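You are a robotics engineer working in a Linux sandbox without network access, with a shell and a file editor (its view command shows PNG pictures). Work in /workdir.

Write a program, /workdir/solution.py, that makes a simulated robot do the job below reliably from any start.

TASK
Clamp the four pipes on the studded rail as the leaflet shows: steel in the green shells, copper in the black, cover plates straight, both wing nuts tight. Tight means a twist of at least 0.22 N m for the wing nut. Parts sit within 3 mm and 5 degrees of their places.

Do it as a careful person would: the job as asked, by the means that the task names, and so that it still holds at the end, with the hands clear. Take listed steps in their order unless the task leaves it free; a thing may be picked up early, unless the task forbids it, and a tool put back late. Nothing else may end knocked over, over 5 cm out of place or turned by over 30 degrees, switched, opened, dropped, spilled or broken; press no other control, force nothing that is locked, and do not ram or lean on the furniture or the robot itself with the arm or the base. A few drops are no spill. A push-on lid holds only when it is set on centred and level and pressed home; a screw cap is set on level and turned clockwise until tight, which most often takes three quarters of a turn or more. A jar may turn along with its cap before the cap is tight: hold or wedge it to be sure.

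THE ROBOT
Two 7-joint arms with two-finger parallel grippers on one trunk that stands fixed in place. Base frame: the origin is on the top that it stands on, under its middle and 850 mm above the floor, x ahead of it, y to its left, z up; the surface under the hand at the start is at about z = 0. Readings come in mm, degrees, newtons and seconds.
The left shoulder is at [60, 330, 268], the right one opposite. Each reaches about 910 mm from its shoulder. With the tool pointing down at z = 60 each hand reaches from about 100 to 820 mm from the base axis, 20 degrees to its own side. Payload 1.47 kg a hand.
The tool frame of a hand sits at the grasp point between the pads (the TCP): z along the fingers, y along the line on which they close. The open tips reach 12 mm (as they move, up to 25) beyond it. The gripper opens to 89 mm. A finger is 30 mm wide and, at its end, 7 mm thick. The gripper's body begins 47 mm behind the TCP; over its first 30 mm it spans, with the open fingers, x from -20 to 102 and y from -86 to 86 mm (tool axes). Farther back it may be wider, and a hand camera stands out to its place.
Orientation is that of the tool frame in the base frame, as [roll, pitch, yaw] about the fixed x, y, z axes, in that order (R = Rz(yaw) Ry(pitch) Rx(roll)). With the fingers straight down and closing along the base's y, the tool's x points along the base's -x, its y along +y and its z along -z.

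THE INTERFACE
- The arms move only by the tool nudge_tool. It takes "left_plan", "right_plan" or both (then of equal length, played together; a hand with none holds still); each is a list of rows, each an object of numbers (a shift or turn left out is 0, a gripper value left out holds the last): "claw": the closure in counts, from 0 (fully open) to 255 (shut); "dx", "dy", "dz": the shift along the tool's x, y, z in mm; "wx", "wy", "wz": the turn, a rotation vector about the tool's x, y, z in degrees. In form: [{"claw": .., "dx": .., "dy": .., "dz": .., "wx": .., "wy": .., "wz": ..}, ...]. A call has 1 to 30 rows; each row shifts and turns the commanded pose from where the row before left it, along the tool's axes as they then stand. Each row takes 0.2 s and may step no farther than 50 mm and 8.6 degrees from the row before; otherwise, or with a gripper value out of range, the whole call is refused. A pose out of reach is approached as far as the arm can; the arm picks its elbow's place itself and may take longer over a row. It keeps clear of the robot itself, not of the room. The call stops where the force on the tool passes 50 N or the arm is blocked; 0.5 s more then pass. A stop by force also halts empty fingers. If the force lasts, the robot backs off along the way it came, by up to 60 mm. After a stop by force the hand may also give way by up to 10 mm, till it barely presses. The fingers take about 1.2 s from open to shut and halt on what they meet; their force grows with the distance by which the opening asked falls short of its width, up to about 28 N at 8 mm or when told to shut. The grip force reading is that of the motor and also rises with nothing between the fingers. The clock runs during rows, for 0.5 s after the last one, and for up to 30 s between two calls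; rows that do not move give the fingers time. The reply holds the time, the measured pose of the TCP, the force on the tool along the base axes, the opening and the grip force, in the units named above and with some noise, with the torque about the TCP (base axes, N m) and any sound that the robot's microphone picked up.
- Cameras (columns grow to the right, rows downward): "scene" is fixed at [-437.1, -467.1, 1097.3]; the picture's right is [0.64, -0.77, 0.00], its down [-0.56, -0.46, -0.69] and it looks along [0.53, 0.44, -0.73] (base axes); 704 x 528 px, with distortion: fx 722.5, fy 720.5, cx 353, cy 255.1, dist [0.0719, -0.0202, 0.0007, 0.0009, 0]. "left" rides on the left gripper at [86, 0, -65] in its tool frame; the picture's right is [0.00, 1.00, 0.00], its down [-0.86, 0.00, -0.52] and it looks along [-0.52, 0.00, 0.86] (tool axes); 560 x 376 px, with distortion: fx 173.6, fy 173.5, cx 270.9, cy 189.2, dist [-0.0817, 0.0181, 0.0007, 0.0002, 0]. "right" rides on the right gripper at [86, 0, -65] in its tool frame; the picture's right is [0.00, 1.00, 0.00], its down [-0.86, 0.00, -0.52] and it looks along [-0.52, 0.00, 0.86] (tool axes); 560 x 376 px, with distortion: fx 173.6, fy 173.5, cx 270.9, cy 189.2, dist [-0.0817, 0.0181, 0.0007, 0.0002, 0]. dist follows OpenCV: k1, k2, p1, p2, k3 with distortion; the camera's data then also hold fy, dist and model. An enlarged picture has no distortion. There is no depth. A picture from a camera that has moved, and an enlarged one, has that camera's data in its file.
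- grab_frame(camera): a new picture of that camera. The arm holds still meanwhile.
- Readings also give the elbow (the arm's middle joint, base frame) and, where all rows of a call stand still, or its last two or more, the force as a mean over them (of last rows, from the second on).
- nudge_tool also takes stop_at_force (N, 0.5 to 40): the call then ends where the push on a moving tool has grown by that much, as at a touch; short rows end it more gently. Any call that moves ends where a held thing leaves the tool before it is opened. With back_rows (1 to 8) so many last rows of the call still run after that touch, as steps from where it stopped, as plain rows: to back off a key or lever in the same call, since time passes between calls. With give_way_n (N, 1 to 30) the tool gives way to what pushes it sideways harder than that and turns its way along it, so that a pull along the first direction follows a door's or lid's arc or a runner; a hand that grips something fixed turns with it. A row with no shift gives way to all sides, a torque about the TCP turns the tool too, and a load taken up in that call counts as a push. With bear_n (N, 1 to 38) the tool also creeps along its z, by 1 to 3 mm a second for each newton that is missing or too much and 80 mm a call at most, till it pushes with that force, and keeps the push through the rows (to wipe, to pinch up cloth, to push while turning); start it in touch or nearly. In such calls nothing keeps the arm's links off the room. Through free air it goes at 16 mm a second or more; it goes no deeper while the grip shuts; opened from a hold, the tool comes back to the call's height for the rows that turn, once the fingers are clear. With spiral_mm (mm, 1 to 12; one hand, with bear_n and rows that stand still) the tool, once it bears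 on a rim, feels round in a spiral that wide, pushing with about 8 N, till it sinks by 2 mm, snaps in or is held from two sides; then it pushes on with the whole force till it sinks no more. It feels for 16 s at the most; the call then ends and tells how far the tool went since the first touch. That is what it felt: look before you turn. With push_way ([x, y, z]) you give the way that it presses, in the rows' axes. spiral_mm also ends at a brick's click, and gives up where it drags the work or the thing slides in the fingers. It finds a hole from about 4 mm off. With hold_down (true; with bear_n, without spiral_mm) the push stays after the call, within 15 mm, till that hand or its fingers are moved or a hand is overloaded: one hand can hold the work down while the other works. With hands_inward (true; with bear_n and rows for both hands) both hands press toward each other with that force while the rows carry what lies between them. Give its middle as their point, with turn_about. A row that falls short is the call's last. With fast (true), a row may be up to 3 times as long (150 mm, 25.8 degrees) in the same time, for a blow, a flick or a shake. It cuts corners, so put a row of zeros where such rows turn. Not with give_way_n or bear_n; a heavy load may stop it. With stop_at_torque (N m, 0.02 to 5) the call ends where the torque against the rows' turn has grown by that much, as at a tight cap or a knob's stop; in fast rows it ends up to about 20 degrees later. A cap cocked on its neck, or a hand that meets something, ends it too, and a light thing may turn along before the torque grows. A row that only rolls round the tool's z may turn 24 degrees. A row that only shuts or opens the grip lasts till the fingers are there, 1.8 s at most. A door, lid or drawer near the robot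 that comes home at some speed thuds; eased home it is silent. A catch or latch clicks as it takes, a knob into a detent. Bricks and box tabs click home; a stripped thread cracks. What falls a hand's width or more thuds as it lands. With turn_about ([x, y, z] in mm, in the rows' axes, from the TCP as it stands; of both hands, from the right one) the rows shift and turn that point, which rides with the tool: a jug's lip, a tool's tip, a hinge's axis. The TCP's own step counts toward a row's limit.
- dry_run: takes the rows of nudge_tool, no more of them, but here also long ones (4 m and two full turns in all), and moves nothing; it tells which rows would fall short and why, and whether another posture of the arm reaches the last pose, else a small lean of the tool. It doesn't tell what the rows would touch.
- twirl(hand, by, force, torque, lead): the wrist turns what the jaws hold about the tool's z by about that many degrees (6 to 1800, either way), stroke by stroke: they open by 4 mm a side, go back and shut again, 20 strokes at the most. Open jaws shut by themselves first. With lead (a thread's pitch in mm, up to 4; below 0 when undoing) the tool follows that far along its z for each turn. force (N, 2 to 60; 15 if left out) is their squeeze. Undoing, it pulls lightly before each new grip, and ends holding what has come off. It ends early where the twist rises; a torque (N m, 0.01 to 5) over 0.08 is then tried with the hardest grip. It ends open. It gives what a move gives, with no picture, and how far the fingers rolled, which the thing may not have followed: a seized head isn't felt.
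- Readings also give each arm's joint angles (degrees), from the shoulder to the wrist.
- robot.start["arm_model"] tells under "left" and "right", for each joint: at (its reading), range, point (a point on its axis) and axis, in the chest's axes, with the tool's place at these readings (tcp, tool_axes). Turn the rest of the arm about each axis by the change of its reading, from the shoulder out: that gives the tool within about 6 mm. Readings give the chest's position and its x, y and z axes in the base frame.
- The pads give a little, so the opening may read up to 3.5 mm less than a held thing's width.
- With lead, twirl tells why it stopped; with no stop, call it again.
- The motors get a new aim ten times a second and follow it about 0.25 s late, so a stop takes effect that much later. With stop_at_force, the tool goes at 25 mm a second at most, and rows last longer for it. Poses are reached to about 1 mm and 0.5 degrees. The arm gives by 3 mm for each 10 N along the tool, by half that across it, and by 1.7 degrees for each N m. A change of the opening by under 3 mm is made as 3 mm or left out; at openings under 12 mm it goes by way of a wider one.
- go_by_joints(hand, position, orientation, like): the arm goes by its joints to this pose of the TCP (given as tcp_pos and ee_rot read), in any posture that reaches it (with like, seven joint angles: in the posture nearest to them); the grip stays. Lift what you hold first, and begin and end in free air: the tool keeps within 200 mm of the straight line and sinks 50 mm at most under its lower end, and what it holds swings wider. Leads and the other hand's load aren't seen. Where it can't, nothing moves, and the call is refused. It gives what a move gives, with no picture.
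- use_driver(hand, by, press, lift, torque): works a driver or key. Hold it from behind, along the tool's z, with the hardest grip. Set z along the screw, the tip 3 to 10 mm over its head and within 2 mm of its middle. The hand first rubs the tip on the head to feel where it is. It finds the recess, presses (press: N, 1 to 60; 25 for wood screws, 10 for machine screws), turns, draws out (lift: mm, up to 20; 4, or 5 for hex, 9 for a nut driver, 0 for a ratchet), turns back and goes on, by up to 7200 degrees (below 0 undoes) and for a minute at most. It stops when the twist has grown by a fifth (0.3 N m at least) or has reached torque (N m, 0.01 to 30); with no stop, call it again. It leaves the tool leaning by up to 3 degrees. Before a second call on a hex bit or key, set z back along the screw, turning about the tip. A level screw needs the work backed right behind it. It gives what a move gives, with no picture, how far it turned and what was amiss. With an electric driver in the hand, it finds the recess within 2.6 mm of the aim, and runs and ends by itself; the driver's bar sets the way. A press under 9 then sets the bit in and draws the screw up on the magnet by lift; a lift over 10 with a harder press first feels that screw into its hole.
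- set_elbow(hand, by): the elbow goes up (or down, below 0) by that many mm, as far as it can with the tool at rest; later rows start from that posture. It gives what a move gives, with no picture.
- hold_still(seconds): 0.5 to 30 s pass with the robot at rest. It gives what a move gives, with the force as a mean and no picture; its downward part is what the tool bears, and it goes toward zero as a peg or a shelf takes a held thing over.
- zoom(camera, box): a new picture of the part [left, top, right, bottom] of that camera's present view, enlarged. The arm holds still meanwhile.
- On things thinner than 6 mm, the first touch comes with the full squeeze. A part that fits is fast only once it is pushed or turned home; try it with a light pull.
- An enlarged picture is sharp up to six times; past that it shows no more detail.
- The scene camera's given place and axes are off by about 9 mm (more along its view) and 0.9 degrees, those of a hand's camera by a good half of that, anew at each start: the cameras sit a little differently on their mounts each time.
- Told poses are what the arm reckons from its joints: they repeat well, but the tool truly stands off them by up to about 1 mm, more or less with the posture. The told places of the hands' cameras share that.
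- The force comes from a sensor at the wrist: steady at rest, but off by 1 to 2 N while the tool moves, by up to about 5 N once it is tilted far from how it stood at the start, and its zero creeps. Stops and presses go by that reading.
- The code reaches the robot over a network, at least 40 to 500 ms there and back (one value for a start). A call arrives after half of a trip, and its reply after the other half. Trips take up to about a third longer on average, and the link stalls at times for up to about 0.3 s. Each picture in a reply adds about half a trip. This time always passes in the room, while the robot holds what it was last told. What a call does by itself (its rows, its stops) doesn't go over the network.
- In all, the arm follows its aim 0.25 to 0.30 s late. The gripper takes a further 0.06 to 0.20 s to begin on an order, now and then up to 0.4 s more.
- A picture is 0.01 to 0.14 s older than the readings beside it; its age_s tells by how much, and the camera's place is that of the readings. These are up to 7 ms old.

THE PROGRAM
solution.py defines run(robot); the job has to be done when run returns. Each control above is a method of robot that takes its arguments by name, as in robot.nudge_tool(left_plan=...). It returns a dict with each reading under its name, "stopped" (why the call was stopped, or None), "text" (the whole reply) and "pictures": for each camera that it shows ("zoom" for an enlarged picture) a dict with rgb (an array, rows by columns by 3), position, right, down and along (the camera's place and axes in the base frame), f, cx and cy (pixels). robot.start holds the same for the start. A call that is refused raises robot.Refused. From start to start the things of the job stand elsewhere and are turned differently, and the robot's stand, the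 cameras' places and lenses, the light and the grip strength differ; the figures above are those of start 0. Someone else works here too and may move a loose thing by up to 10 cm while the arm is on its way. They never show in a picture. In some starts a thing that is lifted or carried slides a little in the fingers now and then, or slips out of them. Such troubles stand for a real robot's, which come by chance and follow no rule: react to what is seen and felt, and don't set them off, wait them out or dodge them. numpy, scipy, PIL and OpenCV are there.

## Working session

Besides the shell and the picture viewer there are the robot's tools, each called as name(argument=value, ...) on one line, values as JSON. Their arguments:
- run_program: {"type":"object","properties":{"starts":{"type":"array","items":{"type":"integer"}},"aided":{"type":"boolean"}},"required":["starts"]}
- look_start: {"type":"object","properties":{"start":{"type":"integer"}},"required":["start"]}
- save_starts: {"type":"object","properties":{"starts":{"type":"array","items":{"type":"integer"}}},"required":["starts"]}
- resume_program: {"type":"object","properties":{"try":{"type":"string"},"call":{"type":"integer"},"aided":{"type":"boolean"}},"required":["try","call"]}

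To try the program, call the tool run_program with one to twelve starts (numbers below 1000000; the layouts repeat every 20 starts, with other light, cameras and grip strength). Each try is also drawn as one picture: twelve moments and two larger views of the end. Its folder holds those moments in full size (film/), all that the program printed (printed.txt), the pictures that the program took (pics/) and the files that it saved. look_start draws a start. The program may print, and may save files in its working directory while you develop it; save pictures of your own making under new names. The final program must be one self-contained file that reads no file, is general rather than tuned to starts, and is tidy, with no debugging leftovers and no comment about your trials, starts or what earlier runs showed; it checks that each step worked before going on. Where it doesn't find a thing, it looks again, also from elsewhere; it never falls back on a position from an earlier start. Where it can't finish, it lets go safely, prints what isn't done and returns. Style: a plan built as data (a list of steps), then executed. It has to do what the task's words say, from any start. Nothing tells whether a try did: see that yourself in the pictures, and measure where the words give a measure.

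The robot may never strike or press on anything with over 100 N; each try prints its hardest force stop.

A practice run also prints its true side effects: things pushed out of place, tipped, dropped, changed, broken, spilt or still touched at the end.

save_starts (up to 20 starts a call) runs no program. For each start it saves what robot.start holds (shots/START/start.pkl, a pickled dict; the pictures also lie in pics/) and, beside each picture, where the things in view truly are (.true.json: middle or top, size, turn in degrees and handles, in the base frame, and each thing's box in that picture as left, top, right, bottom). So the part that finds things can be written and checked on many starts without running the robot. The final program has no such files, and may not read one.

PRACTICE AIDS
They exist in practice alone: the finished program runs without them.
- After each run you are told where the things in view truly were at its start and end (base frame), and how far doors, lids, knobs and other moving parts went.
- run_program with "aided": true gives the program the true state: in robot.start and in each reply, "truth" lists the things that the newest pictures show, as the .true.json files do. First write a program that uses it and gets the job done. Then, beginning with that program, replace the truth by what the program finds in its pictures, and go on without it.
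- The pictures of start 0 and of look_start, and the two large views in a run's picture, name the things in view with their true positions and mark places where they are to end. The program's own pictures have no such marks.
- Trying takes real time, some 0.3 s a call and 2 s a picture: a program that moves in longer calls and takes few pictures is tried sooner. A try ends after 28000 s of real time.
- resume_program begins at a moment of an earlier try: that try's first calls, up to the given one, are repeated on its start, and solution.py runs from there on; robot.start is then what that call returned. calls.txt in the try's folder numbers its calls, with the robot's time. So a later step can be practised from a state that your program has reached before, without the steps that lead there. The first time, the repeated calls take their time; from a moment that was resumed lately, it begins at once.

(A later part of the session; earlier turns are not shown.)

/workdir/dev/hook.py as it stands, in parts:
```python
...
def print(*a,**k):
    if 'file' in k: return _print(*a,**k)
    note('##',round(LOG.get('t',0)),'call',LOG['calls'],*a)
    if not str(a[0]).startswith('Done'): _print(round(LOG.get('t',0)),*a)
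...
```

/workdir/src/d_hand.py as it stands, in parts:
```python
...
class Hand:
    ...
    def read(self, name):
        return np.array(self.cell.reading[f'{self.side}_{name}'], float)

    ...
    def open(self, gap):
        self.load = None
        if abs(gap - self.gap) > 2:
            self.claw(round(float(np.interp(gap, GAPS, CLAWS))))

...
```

run_program(starts=[200,201,202,203,204,205,206,207,208,209,210,211])

```text
start 200: the program ran to its end; ended at 1251 s after 729 calls; force stops 0; side effects: none; picture: runs/042_start200/film.png
truly, at the start (base frame, mm): green clamp shell middle [257.0, 82.0, 21.0], turned 23.0 degrees; green clamp shell middle [106.0, 45.0, 9.0], turned -2.0 degrees; green clamp shell middle [190.0, -70.0, 21.0], turned -90.0 degrees; green clamp shell middle [190.0, -140.0, 21.0], turned -90.0 degrees; steel pipe middle [290.0, 495.0, 32.0], turned 0.0 degrees; steel pipe middle [290.0, 551.0, 32.0], turned 0.0 degrees; black clamp shell middle [118.0, 175.0, 16.0], turned -87.0 degrees; black clamp shell middle [291.0, 0.0, 19.0], turned -90.0 degrees; black clamp shell middle [291.0, -70.0, 19.0], turned -90.0 degrees; black clamp shell middle [291.0, -140.0, 19.0], turned -90.0 degrees; copper pipe middle [290.0, 604.0, 29.0], turned 0.0 degrees; copper pipe middle [290.0, 654.0, 29.0], turned 0.0 degrees; cover plate middle [390.0, -15.0, 24.0], turned -90.0 degrees; cover plate middle [390.0, -80.0, 24.0], turned -90.0 degrees; wing nut middle [503.0, -72.0, 20.0], turned 8.0 degrees; wing nut middle [427.0, -185.0, 10.0], turned 98.0 degrees
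truly, at the end (base frame, mm): green clamp shell middle [235.0, 188.0, 125.0], turned 90.0 degrees; green clamp shell middle [236.0, 312.0, 125.0], turned -90.0 degrees; green clamp shell middle [235.0, 188.0, 143.0], turned -90.0 degrees; green clamp shell middle [236.0, 312.0, 143.0], turned -90.0 degrees; steel pipe middle [260.0, 250.0, 134.0], turned -90.0 degrees; steel pipe middle [212.0, 251.0, 134.0], turned -90.0 degrees; black clamp shell middle [235.0, 188.0, 159.0], turned -90.0 degrees; black clamp shell middle [236.0, 313.0, 159.0], turned -90.0 degrees; black clamp shell middle [235.0, 189.0, 174.0], turned -90.0 degrees; black clamp shell middle [236.0, 313.0, 174.0], turned -90.0 degrees; copper pipe middle [256.0, 251.0, 166.0], turned -90.0 degrees; copper pipe middle [216.0, 251.0, 166.0], turned -90.0 degrees; cover plate middle [235.0, 188.0, 183.0], turned 89.0 degrees; cover plate middle [236.0, 313.0, 183.0], turned -90.0 degrees; wing nut middle [235.0, 312.0, 196.0], turned 45.0 degrees; wing nut middle [235.0, 188.0, 196.0], turned -40.0 degrees
Done: board, rail and parts found
Done: green shell, grooves up, on the left stud
Done: green shell, grooves up, on the right stud
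Done: far steel pipe
near steel pipe: the steel pipe slipped out of the fingers
Done: near steel pipe
Done: green shell, grooves down, on the left stud
Done: green shell, grooves down, on the right stud
Done: black shell, grooves up, on the left stud
Done: black shell, grooves up, on the right stud
Done: parts drawn out of tight places
Done: far copper pipe
near copper pipe: the copper pipe slipped out of the fingers
near copper pipe: the copper pipe did not come to its seat
near copper pipe: the copper pipe did not come to its seat
near copper pipe: the copper pipe did not come to its seat
Done: near copper pipe
Done: black shell, grooves down, on the left stud
Done: black shell, grooves down, on the right stud
Done: cover plate on the left stud
Done: cover plate on the right stud
wing nut tight on the left stud: the wing nut slipped out of the fingers
Done: wing nut tight on the left stud
Done: wing nut tight on the right stud

start 201: the program ran to its end; ended at 1325 s after 603 calls; force stops 0; side effects: none; picture: runs/042_start201/film.png
truly, at the start (base frame, mm): green clamp shell middle [117.0, 170.0, 18.0], turned -42.0 degrees; green clamp shell middle [190.0, -100.0, 21.0], turned -90.0 degrees; green clamp shell middle [190.0, -170.0, 21.0], turned -90.0 degrees; green clamp shell middle [190.0, -240.0, 21.0], turned -90.0 degrees; steel pipe middle [290.0, 395.0, 32.0], turned 0.0 degrees; steel pipe middle [290.0, 451.0, 32.0], turned 0.0 degrees; black clamp shell middle [291.0, -30.0, 19.0], turned -90.0 degrees; black clamp shell middle [312.0, -95.0, 19.0], turned -17.0 degrees; black clamp shell middle [291.0, -170.0, 19.0], turned -90.0 degrees; black clamp shell middle [291.0, -240.0, 19.0], turned -90.0 degrees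; copper pipe middle [290.0, 504.0, 29.0], turned 0.0 degrees; copper pipe middle [290.0, 554.0, 29.0], turned 0.0 degrees; cover plate middle [390.0, -115.0, 24.0], turned -90.0 degrees; cover plate middle [390.0, -180.0, 24.0], turned -90.0 degrees; wing nut middle [485.0, -136.0, 20.0], turned 23.0 degrees; wing nut middle [368.0, -286.0, 9.0], turned -138.0 degrees
truly, at the end (base frame, mm): green clamp shell middle [235.0, 88.0, 125.0], turned -90.0 degrees; green clamp shell middle [235.0, 212.0, 125.0], turned -90.0 degrees; green clamp shell middle [235.0, 88.0, 143.0], turned -90.0 degrees; green clamp shell middle [235.0, 212.0, 143.0], turned -90.0 degrees; steel pipe middle [259.0, 150.0, 134.0], turned 90.0 degrees; steel pipe middle [211.0, 151.0, 134.0], turned -90.0 degrees; black clamp shell middle [235.0, 87.0, 159.0], turned -90.0 degrees; black clamp shell middle [236.0, 212.0, 159.0], turned 90.0 degrees; black clamp shell middle [235.0, 88.0, 174.0], turned -90.0 degrees; black clamp shell middle [236.0, 212.0, 174.0], turned -90.0 degrees; copper pipe middle [256.0, 150.0, 166.0], turned -90.0 degrees; copper pipe middle [216.0, 150.0, 166.0], turned -90.0 degrees; cover plate middle [235.0, 88.0, 183.0], turned 90.0 degrees; cover plate middle [236.0, 213.0, 183.0], turned -90.0 degrees; wing nut middle [235.0, 88.0, 196.0], turned -45.0 degrees; wing nut middle [235.0, 212.0, 196.0], turned -46.0 degrees
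Done: board, rail and parts found
Done: green shell, grooves up, on the left stud
Done: green shell, grooves up, on the right stud
far steel pipe: the fingers did not get hold of the steel pipe
Done: far steel pipe
Done: near steel pipe
Done: green shell, grooves down, on the left stud
Done: green shell, grooves down, on the right stud
Done: black shell, grooves up, on the left stud
Done: black shell, grooves up, on the right stud
Done: parts drawn out of tight places
Done: far copper pipe
Done: near copper pipe
Done: black shell, grooves down, on the left stud
Done: black shell, grooves down, on the right stud
Done: cover plate on the left stud
Done: cover plate on the right stud
Done: wing nut tight on the left stud
wing nut tight on the right stud: the wing nut slipped out of the fingers
Done: wing nut tight on the right stud

start 202: the program ran to its end; ended at 1129 s after 594 calls; force stops 0; side effects: none; picture: runs/042_start202/film.png
truly, at the start (base frame, mm): green clamp shell middle [109.0, 222.0, 17.0], turned -91.0 degrees; green clamp shell middle [244.0, 90.0, 21.0], turned -63.0 degrees; green clamp shell middle [190.0, -70.0, 21.0], turned -90.0 degrees; green clamp shell middle [190.0, -140.0, 21.0], turned -90.0 degrees; steel pipe middle [290.0, 495.0, 32.0], turned 0.0 degrees; steel pipe middle [290.0, 551.0, 32.0], turned 0.0 degrees; black clamp shell middle [114.0, 64.0, 15.0], turned -92.0 degrees; black clamp shell middle [143.0, 120.0, 19.0], turned -93.0 degrees; black clamp shell middle [291.0, -70.0, 19.0], turned -90.0 degrees; black clamp shell middle [291.0, -140.0, 19.0], turned -90.0 degrees; copper pipe middle [290.0, 604.0, 29.0], turned 0.0 degrees; copper pipe middle [290.0, 654.0, 29.0], turned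 0.0 degrees; cover plate middle [390.0, -15.0, 24.0], turned -90.0 degrees; cover plate middle [390.0, -80.0, 24.0], turned -90.0 degrees; wing nut middle [465.0, -185.0, 10.0], turned 100.0 degrees; wing nut middle [488.0, -51.0, 20.0], turned 3.0 degrees
truly, at the end (base frame, mm): green clamp shell middle [235.0, 188.0, 125.0], turned -90.0 degrees; green clamp shell middle [235.0, 313.0, 125.0], turned 90.0 degrees; green clamp shell middle [235.0, 188.0, 143.0], turned -90.0 degrees; green clamp shell middle [235.0, 313.0, 143.0], turned -90.0 degrees; steel pipe middle [259.0, 250.0, 134.0], turned -90.0 degrees; steel pipe middle [211.0, 250.0, 134.0], turned -90.0 degrees; black clamp shell middle [236.0, 313.0, 159.0], turned -90.0 degrees; black clamp shell middle [235.0, 188.0, 159.0], turned -90.0 degrees; black clamp shell middle [235.0, 188.0, 174.0], turned -90.0 degrees; black clamp shell middle [235.0, 313.0, 174.0], turned -90.0 degrees; copper pipe middle [255.0, 250.0, 166.0], turned -90.0 degrees; copper pipe middle [215.0, 251.0, 166.0], turned -90.0 degrees; cover plate middle [235.0, 188.0, 183.0], turned 90.0 degrees; cover plate middle [236.0, 313.0, 183.0], turned -90.0 degrees; wing nut middle [235.0, 188.0, 196.0], turned -90.0 degrees; wing nut middle [235.0, 312.0, 196.0], turned 1.0 degrees
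Done: board, rail and parts found
Done: green shell, grooves up, on the left stud
Done: green shell, grooves up, on the right stud
Done: far steel pipe
Done: near steel pipe
Done: green shell, grooves down, on the left stud
Done: green shell, grooves down, on the right stud
Done: black shell, grooves up, on the left stud
Done: black shell, grooves up, on the right stud
Done: parts drawn out of tight places
Done: far copper pipe
Done: near copper pipe
Done: black shell, grooves down, on the left stud
Done: black shell, grooves down, on the right stud
Done: cover plate on the left stud
Done: cover plate on the right stud
wing nut tight on the left stud: the wing nut slipped out of the fingers
Done: wing nut tight on the left stud
Done: wing nut tight on the right stud

start 203: the program ran to its end; ended at 1010 s after 578 calls; force stops 1, the hardest at 50 N; side effects: none; picture: runs/042_start203/film.png
truly, at the start (base frame, mm): green clamp shell middle [121.0, 176.0, 19.0], turned -118.0 degrees; green clamp shell middle [121.0, -103.0, 19.0], turned 110.0 degrees; green clamp shell middle [190.0, -170.0, 21.0], turned -90.0 degrees; green clamp shell middle [190.0, -240.0, 21.0], turned -90.0 degrees; steel pipe middle [290.0, 395.0, 32.0], turned 0.0 degrees; steel pipe middle [290.0, 451.0, 32.0], turned 0.0 degrees; black clamp shell middle [291.0, -30.0, 19.0], turned -90.0 degrees; black clamp shell middle [486.0, -118.0, 19.0], turned -13.0 degrees; black clamp shell middle [291.0, -170.0, 19.0], turned -90.0 degrees; black clamp shell middle [291.0, -240.0, 19.0], turned -90.0 degrees; copper pipe middle [290.0, 504.0, 29.0], turned 0.0 degrees; copper pipe middle [290.0, 554.0, 29.0], turned 0.0 degrees; cover plate middle [390.0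, -115.0, 24.0], turned -90.0 degrees; cover plate middle [390.0, -180.0, 24.0], turned -90.0 degrees; wing nut middle [404.0, -288.0, 9.0], turned 146.0 degrees; wing nut middle [496.0, -265.0, 20.0], turned 60.0 degrees
truly, at the end (base frame, mm): green clamp shell middle [234.0, 88.0, 125.0], turned -90.0 degrees; green clamp shell middle [235.0, 212.0, 125.0], turned 90.0 degrees; green clamp shell middle [234.0, 88.0, 143.0], turned -90.0 degrees; green clamp shell middle [235.0, 213.0, 143.0], turned -90.0 degrees; steel pipe middle [258.0, 150.0, 134.0], turned -90.0 degrees; steel pipe middle [210.0, 151.0, 134.0], turned -90.0 degrees; black clamp shell middle [235.0, 87.0, 159.0], turned 90.0 degrees; black clamp shell middle [235.0, 212.0, 159.0], turned 90.0 degrees; black clamp shell middle [235.0, 87.0, 174.0], turned -90.0 degrees; black clamp shell middle [235.0, 212.0, 174.0], turned -90.0 degrees; copper pipe middle [255.0, 149.0, 166.0], turned -90.0 degrees; copper pipe middle [215.0, 150.0, 166.0], turned -90.0 degrees; cover plate middle [235.0, 87.0, 183.0], turned 90.0 degrees; cover plate middle [236.0, 212.0, 183.0], turned -91.0 degrees; wing nut middle [234.0, 88.0, 196.0], turned -45.0 degrees; wing nut middle [235.0, 212.0, 196.0], turned 46.0 degrees
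Done: board, rail and parts found
Done: green shell, grooves up, on the left stud
Done: green shell, grooves up, on the right stud
Done: far steel pipe
Done: near steel pipe
Done: green shell, grooves down, on the left stud
Done: green shell, grooves down, on the right stud
Done: black shell, grooves up, on the left stud
Done: black shell, grooves up, on the right stud
Done: parts drawn out of tight places
Done: far copper pipe
Done: near copper pipe
black shell, grooves down, on the left stud: the fingers did not get hold of the black shell
black shell, grooves down, on the left stud: the black shell is not where it was
Done: black shell, grooves down, on the left stud
Done: black shell, grooves down, on the right stud
Done: cover plate on the left stud
Done: cover plate on the right stud
Done: wing nut tight on the left stud
Done: wing nut tight on the right stud

start 204: the program ran to its end; ended at 1033 s after 596 calls; force stops 0; side effects: none; picture: runs/042_start204/film.png
truly, at the start (base frame, mm): green clamp shell middle [106.0, 7.0, 9.0], turned -1.0 degrees; green clamp shell middle [204.0, -58.0, 21.0], turned -153.0 degrees; green clamp shell middle [190.0, -170.0, 21.0], turned -90.0 degrees; green clamp shell middle [190.0, -240.0, 21.0], turned -90.0 degrees; steel pipe middle [290.0, 395.0, 32.0], turned 0.0 degrees; steel pipe middle [290.0, 451.0, 32.0], turned 0.0 degrees; black clamp shell middle [292.0, -8.0, 19.0], turned -168.0 degrees; black clamp shell middle [291.0, -100.0, 19.0], turned -90.0 degrees; black clamp shell middle [291.0, -170.0, 19.0], turned -90.0 degrees; black clamp shell middle [291.0, -240.0, 19.0], turned -90.0 degrees; copper pipe middle [290.0, 504.0, 29.0], turned 0.0 degrees; copper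 pipe middle [290.0, 554.0, 29.0], turned 0.0 degrees; cover plate middle [390.0, -115.0, 24.0], turned -90.0 degrees; cover plate middle [390.0, -180.0, 24.0], turned -90.0 degrees; wing nut middle [494.0, -271.0, 20.0], turned -20.0 degrees; wing nut middle [388.0, -230.0, 20.0], turned 17.0 degrees
truly, at the end (base frame, mm): green clamp shell middle [235.0, 88.0, 125.0], turned -90.0 degrees; green clamp shell middle [235.0, 212.0, 125.0], turned 90.0 degrees; green clamp shell middle [235.0, 88.0, 143.0], turned -90.0 degrees; green clamp shell middle [235.0, 213.0, 143.0], turned 90.0 degrees; steel pipe middle [259.0, 150.0, 134.0], turned -90.0 degrees; steel pipe middle [211.0, 151.0, 134.0], turned -90.0 degrees; black clamp shell middle [234.0, 88.0, 159.0], turned -90.0 degrees; black clamp shell middle [235.0, 213.0, 159.0], turned -90.0 degrees; black clamp shell middle [234.0, 88.0, 174.0], turned -90.0 degrees; black clamp shell middle [235.0, 213.0, 174.0], turned -90.0 degrees; copper pipe middle [254.0, 150.0, 166.0], turned -90.0 degrees; copper pipe middle [214.0, 151.0, 166.0], turned -90.0 degrees; cover plate middle [234.0, 89.0, 183.0], turned 90.0 degrees; cover plate middle [234.0, 213.0, 183.0], turned -91.0 degrees; wing nut middle [235.0, 88.0, 196.0], turned -45.0 degrees; wing nut middle [235.0, 212.0, 196.0], turned -96.0 degrees
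Done: board, rail and parts found
Done: green shell, grooves up, on the left stud
green shell, grooves up, on the right stud: the green shell needs another grip
green shell, grooves up, on the right stud: the green shell needs another grip
Done: green shell, grooves up, on the right stud
Done: far steel pipe
Done: near steel pipe
green shell, grooves down, on the left stud: the left arm finds no free way
Done: green shell, grooves down, on the left stud
green shell, grooves down, on the right stud: the left arm finds no free way
Done: green shell, grooves down, on the right stud
Done: black shell, grooves up, on the left stud
Done: black shell, grooves up, on the right stud
Done: parts drawn out of tight places
Done: far copper pipe
Done: near copper pipe
Done: black shell, grooves down, on the left stud
Done: black shell, grooves down, on the right stud
Done: cover plate on the left stud
Done: cover plate on the right stud
Done: wing nut tight on the left stud
Done: wing nut tight on the right stud

start 205: the program ran to its end; ended at 974 s after 565 calls; force stops 0; side effects: none; picture: runs/042_start205/film.png
truly, at the start (base frame, mm): green clamp shell middle [175.0, 171.0, 20.0], turned -112.0 degrees; green clamp shell middle [240.0, -150.0, 21.0], turned -90.0 degrees; green clamp shell middle [240.0, -220.0, 21.0], turned -90.0 degrees; green clamp shell middle [240.0, -290.0, 21.0], turned -90.0 degrees; steel pipe middle [340.0, 345.0, 32.0], turned 0.0 degrees; steel pipe middle [340.0, 401.0, 32.0], turned 0.0 degrees; black clamp shell middle [200.0, 17.0, 19.0], turned -13.0 degrees; black clamp shell middle [312.0, -63.0, 19.0], turned -159.0 degrees; black clamp shell middle [341.0, -220.0, 19.0], turned -90.0 degrees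; black clamp shell middle [341.0, -290.0, 19.0], turned -90.0 degrees; copper pipe middle [340.0, 454.0, 29.0], turned 0.0 degrees; copper pipe middle [340.0, 504.0, 29.0], turned 0.0 degrees; cover plate middle [440.0, -165.0, 24.0], turned -90.0 degrees; cover plate middle [440.0, -230.0, 24.0], turned -90.0 degrees; wing nut middle [471.0, -289.0, 20.0], turned -175.0 degrees; wing nut middle [530.0, -139.0, 20.0], turned -33.0 degrees
truly, at the end (base frame, mm): green clamp shell middle [285.0, 38.0, 125.0], turned -90.0 degrees; green clamp shell middle [285.0, 162.0, 125.0], turned 90.0 degrees; green clamp shell middle [285.0, 38.0, 143.0], turned -90.0 degrees; green clamp shell middle [285.0, 163.0, 143.0], turned -90.0 degrees; steel pipe middle [309.0, 100.0, 134.0], turned -90.0 degrees; steel pipe middle [261.0, 100.0, 134.0], turned -90.0 degrees; black clamp shell middle [285.0, 38.0, 159.0], turned 90.0 degrees; black clamp shell middle [286.0, 163.0, 159.0], turned -90.0 degrees; black clamp shell middle [285.0, 39.0, 174.0], turned -90.0 degrees; black clamp shell middle [286.0, 163.0, 174.0], turned -90.0 degrees; copper pipe middle [305.0, 100.0, 166.0], turned -90.0 degrees; copper pipe middle [265.0, 100.0, 166.0], turned -90.0 degrees; cover plate middle [285.0, 38.0, 183.0], turned -90.0 degrees; cover plate middle [286.0, 163.0, 183.0], turned -90.0 degrees; wing nut middle [285.0, 162.0, 196.0], turned 135.0 degrees; wing nut middle [285.0, 38.0, 196.0], turned 138.0 degrees
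Done: board, rail and parts found
Done: green shell, grooves up, on the left stud
Done: green shell, grooves up, on the right stud
Done: far steel pipe
Done: near steel pipe
Done: green shell, grooves down, on the left stud
Done: green shell, grooves down, on the right stud
black shell, grooves up, on the left stud: the fingers did not get hold of the black shell
Done: black shell, grooves up, on the left stud
Done: black shell, grooves up, on the right stud
Done: parts drawn out of tight places
Done: far copper pipe
Done: near copper pipe
Done: black shell, grooves down, on the left stud
Done: black shell, grooves down, on the right stud
Done: cover plate on the left stud
Done: cover plate on the right stud
Done: wing nut tight on the left stud
Done: wing nut tight on the right stud

start 206: the program ran to its end; ended at 627 s after 388 calls; force stops 0; side effects: none; picture: runs/042_start206/film.png
truly, at the start (base frame, mm): green clamp shell middle [170.0, 237.0, 19.0], turned 108.0 degrees; green clamp shell middle [258.0, 2.0, 21.0], turned 173.0 degrees; green clamp shell middle [240.0, -120.0, 21.0], turned -90.0 degrees; green clamp shell middle [240.0, -190.0, 21.0], turned -90.0 degrees; steel pipe middle [340.0, 445.0, 32.0], turned 0.0 degrees; steel pipe middle [340.0, 501.0, 32.0], turned 0.0 degrees; black clamp shell middle [341.0, 20.0, 19.0], turned -90.0 degrees; black clamp shell middle [423.0, -233.0, 17.0], turned -55.0 degrees; black clamp shell middle [341.0, -120.0, 19.0], turned -90.0 degrees; black clamp shell middle [341.0, -190.0, 19.0], turned -90.0 degrees; copper pipe middle [340.0, 554.0, 29.0], turned 0.0 degrees; copper pipe middle [340.0, 604.0, 29.0], turned 0.0 degrees; cover plate middle [440.0, -65.0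, 24.0], turned -90.0 degrees; cover plate middle [440.0, -130.0, 24.0], turned -90.0 degrees; wing nut middle [541.0, -216.0, 20.0], turned -61.0 degrees; wing nut middle [552.0, -156.0, 20.0], turned 152.0 degrees
truly, at the end (base frame, mm): green clamp shell middle [286.0, 138.0, 125.0], turned 90.0 degrees; green clamp shell middle [284.0, 263.0, 125.0], turned -90.0 degrees; green clamp shell middle [240.0, -120.0, 21.0], turned -90.0 degrees; green clamp shell middle [240.0, -190.0, 21.0], turned -90.0 degrees; steel pipe middle [386.0, 530.0, 37.0], turned 0.0 degrees; steel pipe middle [340.0, 501.0, 32.0], turned 0.0 degrees; black clamp shell middle [341.0, 20.0, 19.0], turned -90.0 degrees; black clamp shell middle [423.0, -233.0, 17.0], turned -55.0 degrees; black clamp shell middle [341.0, -120.0, 19.0], turned -90.0 degrees; black clamp shell middle [341.0, -190.0, 19.0], turned -90.0 degrees; copper pipe middle [340.0, 554.0, 29.0], turned 0.0 degrees; copper pipe middle [340.0, 604.0, 29.0], turned 0.0 degrees; cover plate middle [440.0, -65.0, 24.0], turned -90.0 degrees; cover plate middle [440.0, -130.0, 24.0], turned -90.0 degrees; wing nut middle [541.0, -216.0, 20.0], turned -61.0 degrees; wing nut middle [552.0, -156.0, 20.0], turned 152.0 degrees
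Done: board, rail and parts found
Done: green shell, grooves up, on the left stud
green shell, grooves up, on the right stud: the green shell slipped out of the fingers
Done: green shell, grooves up, on the right stud
far steel pipe: the steel pipe slipped out of the fingers
far steel pipe: the steel pipe is not where it was
far steel pipe: the left arm did not get there: stopped in row 9 (left hand): the force on the tool changed by as much as was asked; the commanded pose now lies on the row's line, as far along as the tool got
far steel pipe: the steel pipe is not where it was
Stopped: every attempt failed. Not done: far steel pipe; near steel pipe; green shell, grooves down, on the left stud; green shell, grooves down, on the right stud; black shell, grooves up, on the left stud; black shell, grooves up, on the right stud; parts drawn out of tight places; far copper pipe; near copper pipe; black shell, grooves down, on the left stud; black shell, grooves down, on the right stud; cover plate on the left stud; cover plate on the right stud; wing nut tight on the left stud; wing nut tight on the right stud.

start 207: the program ran to its end; ended at 1030 s after 559 calls; force stops 0; side effects: none; picture: runs/042_start207/film.png
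truly, at the start (base frame, mm): green clamp shell middle [169.0, -104.0, 18.0], turned -47.0 degrees; green clamp shell middle [240.0, -200.0, 21.0], turned -90.0 degrees; green clamp shell middle [240.0, -270.0, 21.0], turned -90.0 degrees; green clamp shell middle [240.0, -340.0, 21.0], turned -90.0 degrees; steel pipe middle [340.0, 295.0, 32.0], turned 0.0 degrees; steel pipe middle [340.0, 351.0, 32.0], turned 0.0 degrees; black clamp shell middle [546.0, -245.0, 19.0], turned 19.0 degrees; black clamp shell middle [171.0, 40.0, 17.0], turned -77.0 degrees; black clamp shell middle [341.0, -270.0, 19.0], turned -90.0 degrees; black clamp shell middle [341.0, -340.0, 19.0], turned -90.0 degrees; copper pipe middle [340.0, 404.0, 29.0], turned 0.0 degrees; copper pipe middle [340.0, 454.0, 29.0], turned 0.0 degrees; cover plate middle [440.0, -215.0, 24.0], turned -90.0 degrees; cover plate middle [440.0, -280.0, 24.0], turned -90.0 degrees; wing nut middle [318.0, -214.0, 20.0], turned 49.0 degrees; wing nut middle [504.0, -176.0, 20.0], turned 178.0 degrees
truly, at the end (base frame, mm): green clamp shell middle [284.0, -12.0, 125.0], turned -90.0 degrees; green clamp shell middle [284.0, 113.0, 125.0], turned 90.0 degrees; green clamp shell middle [284.0, -12.0, 143.0], turned -90.0 degrees; green clamp shell middle [284.0, 112.0, 143.0], turned -90.0 degrees; steel pipe middle [308.0, 51.0, 134.0], turned 90.0 degrees; steel pipe middle [260.0, 51.0, 134.0], turned -90.0 degrees; black clamp shell middle [285.0, 112.0, 159.0], turned -90.0 degrees; black clamp shell middle [285.0, -12.0, 159.0], turned -90.0 degrees; black clamp shell middle [285.0, -12.0, 174.0], turned -90.0 degrees; black clamp shell middle [285.0, 113.0, 174.0], turned -90.0 degrees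; copper pipe middle [305.0, 49.0, 166.0], turned -90.0 degrees; copper pipe middle [265.0, 49.0, 166.0], turned -90.0 degrees; cover plate middle [285.0, -12.0, 183.0], turned -90.0 degrees; cover plate middle [285.0, 113.0, 183.0], turned -90.0 degrees; wing nut middle [285.0, 112.0, 196.0], turned 135.0 degrees; wing nut middle [285.0, -12.0, 196.0], turned 134.0 degrees
Done: board, rail and parts found
Done: green shell, grooves up, on the left stud
Done: green shell, grooves up, on the right stud
Done: far steel pipe
Done: near steel pipe
green shell, grooves down, on the left stud: the fingers did not get hold of the green shell
green shell, grooves down, on the left stud: the green shell is not where it was
Done: green shell, grooves down, on the left stud
Done: green shell, grooves down, on the right stud
Done: black shell, grooves up, on the left stud
Done: black shell, grooves up, on the right stud
Done: parts drawn out of tight places
Done: far copper pipe
Done: near copper pipe
Done: black shell, grooves down, on the left stud
Done: black shell, grooves down, on the right stud
Done: cover plate on the left stud
Done: cover plate on the right stud
Done: wing nut tight on the left stud
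Done: wing nut tight on the right stud

start 208: the program ran to its end; ended at 1025 s after 532 calls; force stops 0; side effects: none; picture: runs/042_start208/film.png
truly, at the start (base frame, mm): green clamp shell middle [113.0, -157.0, 9.0], turned -179.0 degrees; green clamp shell middle [190.0, 0.0, 21.0], turned -90.0 degrees; green clamp shell middle [190.0, -70.0, 21.0], turned -90.0 degrees; green clamp shell middle [190.0, -140.0, 21.0], turned -90.0 degrees; steel pipe middle [290.0, 495.0, 32.0], turned 0.0 degrees; steel pipe middle [290.0, 551.0, 32.0], turned 0.0 degrees; black clamp shell middle [260.0, 75.0, 19.0], turned 77.0 degrees; black clamp shell middle [146.0, 86.0, 19.0], turned -102.0 degrees; black clamp shell middle [291.0, -70.0, 19.0], turned -90.0 degrees; black clamp shell middle [291.0, -140.0, 19.0], turned -90.0 degrees; copper pipe middle [290.0, 604.0, 29.0], turned 0.0 degrees; copper pipe middle [290.0, 654.0, 29.0], turned 0.0 degrees; cover plate middle [390.0, -15.0, 24.0], turned -90.0 degrees; cover plate middle [390.0, -80.0, 24.0], turned -90.0 degrees; wing nut middle [475.0, -146.0, 20.0], turned -61.0 degrees; wing nut middle [285.0, -6.0, 20.0], turned -115.0 degrees
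truly, at the end (base frame, mm): green clamp shell middle [235.0, 312.0, 125.0], turned -90.0 degrees; green clamp shell middle [235.0, 188.0, 125.0], turned 90.0 degrees; green clamp shell middle [235.0, 187.0, 143.0], turned -90.0 degrees; green clamp shell middle [235.0, 312.0, 143.0], turned -90.0 degrees; steel pipe middle [259.0, 250.0, 134.0], turned -90.0 degrees; steel pipe middle [211.0, 250.0, 134.0], turned -90.0 degrees; black clamp shell middle [235.0, 312.0, 159.0], turned -90.0 degrees; black clamp shell middle [235.0, 188.0, 159.0], turned -90.0 degrees; black clamp shell middle [235.0, 189.0, 174.0], turned -90.0 degrees; black clamp shell middle [235.0, 312.0, 174.0], turned -90.0 degrees; copper pipe middle [255.0, 250.0, 166.0], turned -90.0 degrees; copper pipe middle [215.0, 250.0, 166.0], turned -90.0 degrees; cover plate middle [235.0, 188.0, 183.0], turned 90.0 degrees; cover plate middle [234.0, 313.0, 183.0], turned -90.0 degrees; wing nut middle [235.0, 312.0, 196.0], turned 0.0 degrees; wing nut middle [235.0, 188.0, 196.0], turned 142.0 degrees
Done: board, rail and parts found
Done: green shell, grooves up, on the left stud
green shell, grooves up, on the right stud: the fingers did not get hold of the green shell
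green shell, grooves up, on the right stud: the green shell is not where it was
Done: green shell, grooves up, on the right stud
Done: far steel pipe
Done: near steel pipe
Done: green shell, grooves down, on the left stud
Done: green shell, grooves down, on the right stud
Done: black shell, grooves up, on the left stud
Done: black shell, grooves up, on the right stud
Done: parts drawn out of tight places
Done: far copper pipe
Done: near copper pipe
Done: black shell, grooves down, on the left stud
Done: black shell, grooves down, on the right stud
Done: cover plate on the left stud
Done: cover plate on the right stud
Done: wing nut tight on the left stud
Done: wing nut tight on the right stud

start 209: the program ran to its end; ended at 958 s after 528 calls; force stops 0; side effects: none; picture: runs/042_start209/film.png
truly, at the start (base frame, mm): green clamp shell middle [167.0, 2.0, 15.0], turned 0.0 degrees; green clamp shell middle [201.0, -125.0, 21.0], turned -70.0 degrees; green clamp shell middle [240.0, -220.0, 21.0], turned -90.0 degrees; green clamp shell middle [240.0, -290.0, 21.0], turned -90.0 degrees; steel pipe middle [340.0, 345.0, 32.0], turned 0.0 degrees; steel pipe middle [340.0, 401.0, 32.0], turned 0.0 degrees; black clamp shell middle [319.0, -63.0, 19.0], turned -36.0 degrees; black clamp shell middle [522.0, -139.0, 19.0], turned 58.0 degrees; black clamp shell middle [341.0, -220.0, 19.0], turned -90.0 degrees; black clamp shell middle [341.0, -290.0, 19.0], turned -90.0 degrees; copper pipe middle [340.0, 454.0, 29.0], turned 0.0 degrees; copper pipe middle [340.0, 504.0, 29.0], turned 0.0 degrees; cover plate middle [440.0, -165.0, 24.0], turned -90.0 degrees; cover plate middle [440.0, -230.0, 24.0], turned -90.0 degrees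; wing nut middle [318.0, -145.0, 20.0], turned 18.0 degrees; wing nut middle [565.0, -232.0, 20.0], turned 88.0 degrees
truly, at the end (base frame, mm): green clamp shell middle [285.0, 38.0, 125.0], turned -90.0 degrees; green clamp shell middle [285.0, 162.0, 125.0], turned 90.0 degrees; green clamp shell middle [285.0, 39.0, 143.0], turned -90.0 degrees; green clamp shell middle [285.0, 163.0, 143.0], turned -90.0 degrees; steel pipe middle [309.0, 99.0, 134.0], turned -90.0 degrees; steel pipe middle [261.0, 103.0, 134.0], turned -90.0 degrees; black clamp shell middle [285.0, 38.0, 159.0], turned -90.0 degrees; black clamp shell middle [285.0, 162.0, 159.0], turned 90.0 degrees; black clamp shell middle [285.0, 38.0, 174.0], turned -90.0 degrees; black clamp shell middle [285.0, 162.0, 174.0], turned -90.0 degrees; copper pipe middle [305.0, 100.0, 166.0], turned -90.0 degrees; copper pipe middle [265.0, 99.0, 166.0], turned -90.0 degrees; cover plate middle [284.0, 39.0, 183.0], turned 90.0 degrees; cover plate middle [284.0, 163.0, 183.0], turned 89.0 degrees; wing nut middle [285.0, 162.0, 196.0], turned -44.0 degrees; wing nut middle [285.0, 38.0, 196.0], turned 1.0 degrees
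Done: board, rail and parts found
Done: green shell, grooves up, on the left stud
Done: green shell, grooves up, on the right stud
Done: far steel pipe
Done: near steel pipe
Done: green shell, grooves down, on the left stud
Done: green shell, grooves down, on the right stud
Done: black shell, grooves up, on the left stud
Done: black shell, grooves up, on the right stud
Done: parts drawn out of tight places
Done: far copper pipe
Done: near copper pipe
Done: black shell, grooves down, on the left stud
Done: black shell, grooves down, on the right stud
Done: cover plate on the left stud
Done: cover plate on the right stud
Done: wing nut tight on the left stud
Done: wing nut tight on the right stud

start 210: the program ran to its end; ended at 1133 s after 650 calls; force stops 0; side effects: none; picture: runs/042_start210/film.png
truly, at the start (base frame, mm): green clamp shell middle [228.0, -66.0, 21.0], turned -14.0 degrees; green clamp shell middle [183.0, 40.0, 21.0], turned 30.0 degrees; green clamp shell middle [240.0, -170.0, 21.0], turned -90.0 degrees; green clamp shell middle [240.0, -240.0, 21.0], turned -90.0 degrees; steel pipe middle [340.0, 395.0, 32.0], turned 0.0 degrees; steel pipe middle [340.0, 451.0, 32.0], turned 0.0 degrees; black clamp shell middle [157.0, 182.0, 7.0], turned -177.0 degrees; black clamp shell middle [406.0, -256.0, 19.0], turned 180.0 degrees; black clamp shell middle [341.0, -170.0, 19.0], turned -90.0 degrees; black clamp shell middle [341.0, -240.0, 19.0], turned -90.0 degrees; copper pipe middle [340.0, 504.0, 29.0], turned 0.0 degrees; copper pipe middle [340.0, 554.0, 29.0], turned 0.0 degrees; cover plate middle [440.0, -115.0, 24.0], turned -90.0 degrees; cover plate middle [440.0, -180.0, 24.0], turned -90.0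 degrees; wing nut middle [262.0, -289.0, 8.0], turned 47.0 degrees; wing nut middle [545.0, -204.0, 20.0], turned 143.0 degrees
truly, at the end (base frame, mm): green clamp shell middle [285.0, 212.0, 125.0], turned 90.0 degrees; green clamp shell middle [285.0, 88.0, 125.0], turned -90.0 degrees; green clamp shell middle [285.0, 88.0, 143.0], turned 90.0 degrees; green clamp shell middle [285.0, 212.0, 143.0], turned -90.0 degrees; steel pipe middle [309.0, 150.0, 134.0], turned -90.0 degrees; steel pipe middle [261.0, 150.0, 134.0], turned -90.0 degrees; black clamp shell middle [285.0, 88.0, 159.0], turned 90.0 degrees; black clamp shell middle [285.0, 212.0, 159.0], turned -90.0 degrees; black clamp shell middle [285.0, 88.0, 174.0], turned -90.0 degrees; black clamp shell middle [285.0, 213.0, 174.0], turned -90.0 degrees; copper pipe middle [305.0, 149.0, 166.0], turned -90.0 degrees; copper pipe middle [265.0, 149.0, 166.0], turned -90.0 degrees; cover plate middle [285.0, 87.0, 183.0], turned -90.0 degrees; cover plate middle [285.0, 213.0, 183.0], turned -90.0 degrees; wing nut middle [285.0, 88.0, 196.0], turned 46.0 degrees; wing nut middle [285.0, 212.0, 196.0], turned -40.0 degrees
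Done: board, rail and parts found
Done: green shell, grooves up, on the left stud
Done: green shell, grooves up, on the right stud
Done: far steel pipe
Done: near steel pipe
Done: green shell, grooves down, on the left stud
Done: green shell, grooves down, on the right stud
Done: black shell, grooves up, on the left stud
Done: black shell, grooves up, on the right stud
Done: parts drawn out of tight places
Done: far copper pipe
Done: near copper pipe
Done: black shell, grooves down, on the left stud
Done: black shell, grooves down, on the right stud
Done: cover plate on the left stud
Done: cover plate on the right stud
Done: wing nut tight on the left stud
wing nut tight on the right stud: the thread did not take
Done: wing nut tight on the right stud

start 211: the program ran to its end; ended at 1061 s after 631 calls; force stops 0; side effects: none; picture: runs/042_start211/film.png
truly, at the start (base frame, mm): green clamp shell middle [146.0, -23.0, 21.0], turned 143.0 degrees; green clamp shell middle [135.0, 77.0, 21.0], turned 8.0 degrees; green clamp shell middle [190.0, -170.0, 21.0], turned -90.0 degrees; green clamp shell middle [190.0, -240.0, 21.0], turned -90.0 degrees; steel pipe middle [290.0, 395.0, 32.0], turned 0.0 degrees; steel pipe middle [290.0, 451.0, 32.0], turned 0.0 degrees; black clamp shell middle [291.0, -30.0, 19.0], turned -90.0 degrees; black clamp shell middle [383.0, -270.0, 19.0], turned 16.0 degrees; black clamp shell middle [291.0, -170.0, 19.0], turned -90.0 degrees; black clamp shell middle [291.0, -240.0, 19.0], turned -90.0 degrees; copper pipe middle [290.0, 504.0, 29.0], turned 0.0 degrees; copper pipe middle [290.0, 554.0, 29.0], turned 0.0 degrees; cover plate middle [390.0, -115.0, 24.0], turned -90.0 degrees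; cover plate middle [390.0, -180.0, 24.0], turned -90.0 degrees; wing nut middle [480.0, -134.0, 20.0], turned -141.0 degrees; wing nut middle [115.0, -151.0, 8.0], turned -56.0 degrees
truly, at the end (base frame, mm): green clamp shell middle [235.0, 212.0, 125.0], turned 90.0 degrees; green clamp shell middle [235.0, 88.0, 125.0], turned 90.0 degrees; green clamp shell middle [235.0, 88.0, 143.0], turned -90.0 degrees; green clamp shell middle [235.0, 213.0, 143.0], turned -90.0 degrees; steel pipe middle [259.0, 150.0, 134.0], turned -90.0 degrees; steel pipe middle [211.0, 151.0, 134.0], turned -90.0 degrees; black clamp shell middle [235.0, 88.0, 159.0], turned -90.0 degrees; black clamp shell middle [236.0, 213.0, 159.0], turned 90.0 degrees; black clamp shell middle [235.0, 88.0, 174.0], turned -90.0 degrees; black clamp shell middle [236.0, 212.0, 174.0], turned -90.0 degrees; copper pipe middle [255.0, 150.0, 166.0], turned -90.0 degrees; copper pipe middle [215.0, 150.0, 166.0], turned -90.0 degrees; cover plate middle [235.0, 88.0, 183.0], turned 89.0 degrees; cover plate middle [235.0, 213.0, 183.0], turned -91.0 degrees; wing nut middle [235.0, 212.0, 196.0], turned 137.0 degrees; wing nut middle [235.0, 88.0, 196.0], turned 134.0 degrees
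Done: board, rail and parts found
Done: green shell, grooves up, on the left stud
Done: green shell, grooves up, on the right stud
Done: far steel pipe
Done: near steel pipe
Done: green shell, grooves down, on the left stud
Done: green shell, grooves down, on the right stud
Done: black shell, grooves up, on the left stud
Done: black shell, grooves up, on the right stud
Done: parts drawn out of tight places
Done: far copper pipe
Done: near copper pipe
Done: black shell, grooves down, on the left stud
black shell, grooves down, on the right stud: the fingers did not get hold of the black shell
black shell, grooves down, on the right stud: the black shell is not where it was
Done: black shell, grooves down, on the right stud
Done: cover plate on the left stud
Done: cover plate on the right stud
wing nut tight on the left stud: the wing nut is not where it was
Done: wing nut tight on the left stud
Done: wing nut tight on the right stud
```

```bash
cd /workdir; sed -n '100,135p' runs/042_start206/calls.txt | cut -c1-260; ls runs/042_start206/pics | wc -l; ls runs/042_start206/pics | sed -n '60,75p'
```

```text
100 168.9 s nudge_tool
101 170.2 s nudge_tool
102 170.4 s zoom
103 172.0 s nudge_tool
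104 173.2 s go_by_joints
105 174.8 s go_by_joints
106 175.8 s go_by_joints
107 176.1 s zoom
108 177.4 s nudge_tool
109 180.8 s nudge_tool
110 187.5 s nudge_tool
111 190.4 s nudge_tool
112 192.1 s nudge_tool
113 193.2 s nudge_tool
114 194.9 s nudge_tool
115 195.1 s zoom
116 197.2 s nudge_tool
117 199.8 s go_by_joints
118 201.6 s go_by_joints
119 203.8 s go_by_joints
120 204.0 s zoom
121 206.6 s nudge_tool
122 208.9 s nudge_tool
123 210.4 s nudge_tool
124 211.8 s nudge_tool
125 213.7 s go_by_joints
126 215.9 s hold_still
127 219.0 s go_by_joints
128 219.2 s zoom
129 219.5 s zoom
130 220.3 s zoom
131 221.6 s zoom
132 223.0 s zoom
133 229.6 s go_by_joints
134 229.8 s zoom
135 230.1 s zoom
312
060_zoom.png
061_zoom.json
061_zoom.png
062_zoom.json
062_zoom.png
064_zoom.json
064_zoom.png
068_zoom.json
068_zoom.png
069_zoom.json
069_zoom.png
070_zoom.json
070_zoom.png
071_zoom.json
071_zoom.png
072_zoom.json
```

View /workdir/runs/042_start206/film.png

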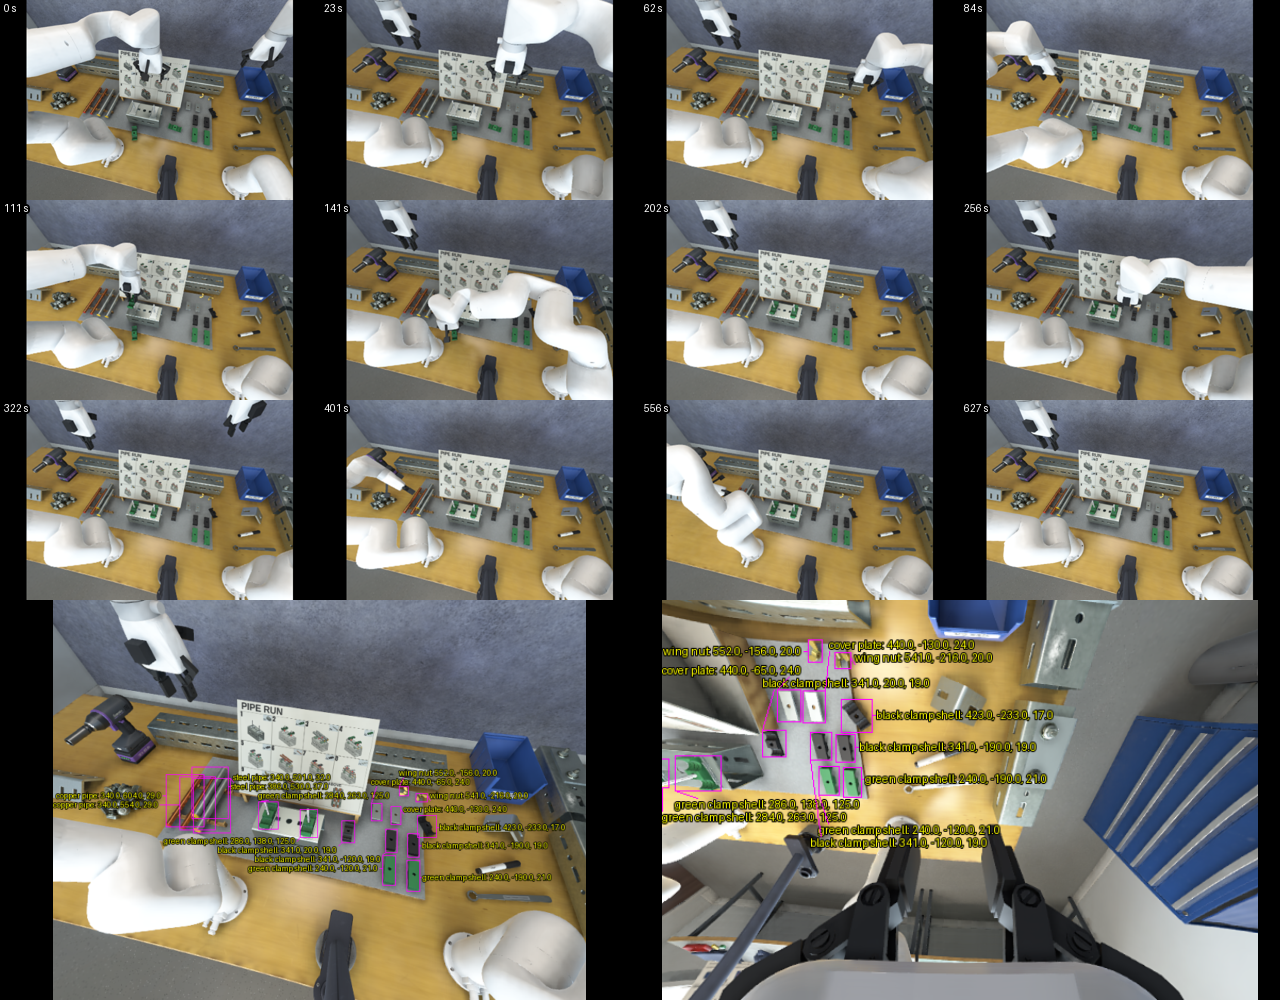

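```bash
cd /workdir && python3 - <<'E'
import cv2,glob,numpy as np,json
fs=sorted(glob.glob('runs/042_start206/pics/*_zoom.png'))
print(len(fs),[f.split('/')[-1][:3] for f in fs[45:]])
L=open('runs/042_start206/calls.txt').read().split('\n'); print(' '.join(l.split()[0]+l.split()[3][0] for l in L[125:] if l))
E
```

```text
153 ['132', '142', '148', '157', '158', '159', '160', '161', '164', '165', '166', '167', '168', '170', '171', '172', '173', '174', '176', '177', '178', '180', '181', '184', '185', '186', '187', '190', '191', '192', '193', '195', '196', '197', '198', '201', '202', '203', '204', '206', '207', '208', '209', '211', '212', '213', '214', '218', '219', '220', '221', '222', '225', '226', '227', '228', '229', '231', '232', '233', '240', '245', '246', '247', '248', '249', '252', '253', '254', '255', '258', '267', '273', '277', '283', '286', '293', '296', '302', '305', '312', '316', '322', '326', '332', '335', '342', '345', '351', '354', '361', '364', '370', '374', '380', '383', '389', '393', '399', '402', '408', '413', '419', '423', '424', '425', '428', '435']
126h 127g 128z 129z 130z 131z 132z 133g 134z 135z 136z 137z 138z 139g 140z 141z 142z 143z 144z 145g 146z 147z 148z 149z 150z 151g 152g 153z 154z 155z 156z 157g 158z 159z 160z 161z 162g 163z 164z 165z 166z 167g 168z 169z 170z 171z 172g 173z 174z 175z 176z 177g 178z 179z 180z 181z 182g 183g 184z 185z 186z 187z 188z 189g 190z 191z 192z 193z 194z 195g 196z 197z 198z 199n 200g 201g 202g 203g 204z 205g 206g 207g 208g 209z 210z 211z 212z 213z 214g 215z 216z 217z 218z 219n 220g 221z 222n 223n 224n 225n 226n 227g 228g 229z 230n 231n 232n 233n 234n 235z 236n 237g 238z 239n 240n 241n 242n 243n 244z 245n 246g 247z 248n 249n 250n 251n 252n 253z 254n 255g 256z 257n 258n 259n 260n 261n 262z 263n 264g 265z 266n 267n 268n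 269n 270n 271z 272n 273g 274g 275z 276n 277n 278n 279n 280n 281z 282n 283g 284z 285n 286n 287n 288n 289n 290z 291n 292g 293z 294n 295n 296n 297n 298n 299z 300n 301g 302z 303n 304n 305n 306n 307n 308z 309n 310g 311z 312n 313n 314n 315n 316n 317z 318n 319g 320z 321n 322n 323n 324n 325n 326z 327n 328g 329z 330n 331n 332n 333n 334n 335z 336n 337g 338z 339n 340n 341n 342n 343n 344z 345n 346g 347z 348n 349n 350n 351n 352n 353z 354n 355g 356z 357n 358n 359n 360n 361n 362z 363n 364g 365g 366z 367n 368n 369n 370n 371n 372z 373g 374g 375g 376z 377z 378z 379n 380g 381z 382n 383n 384n 385n 386n 387z 388g
```

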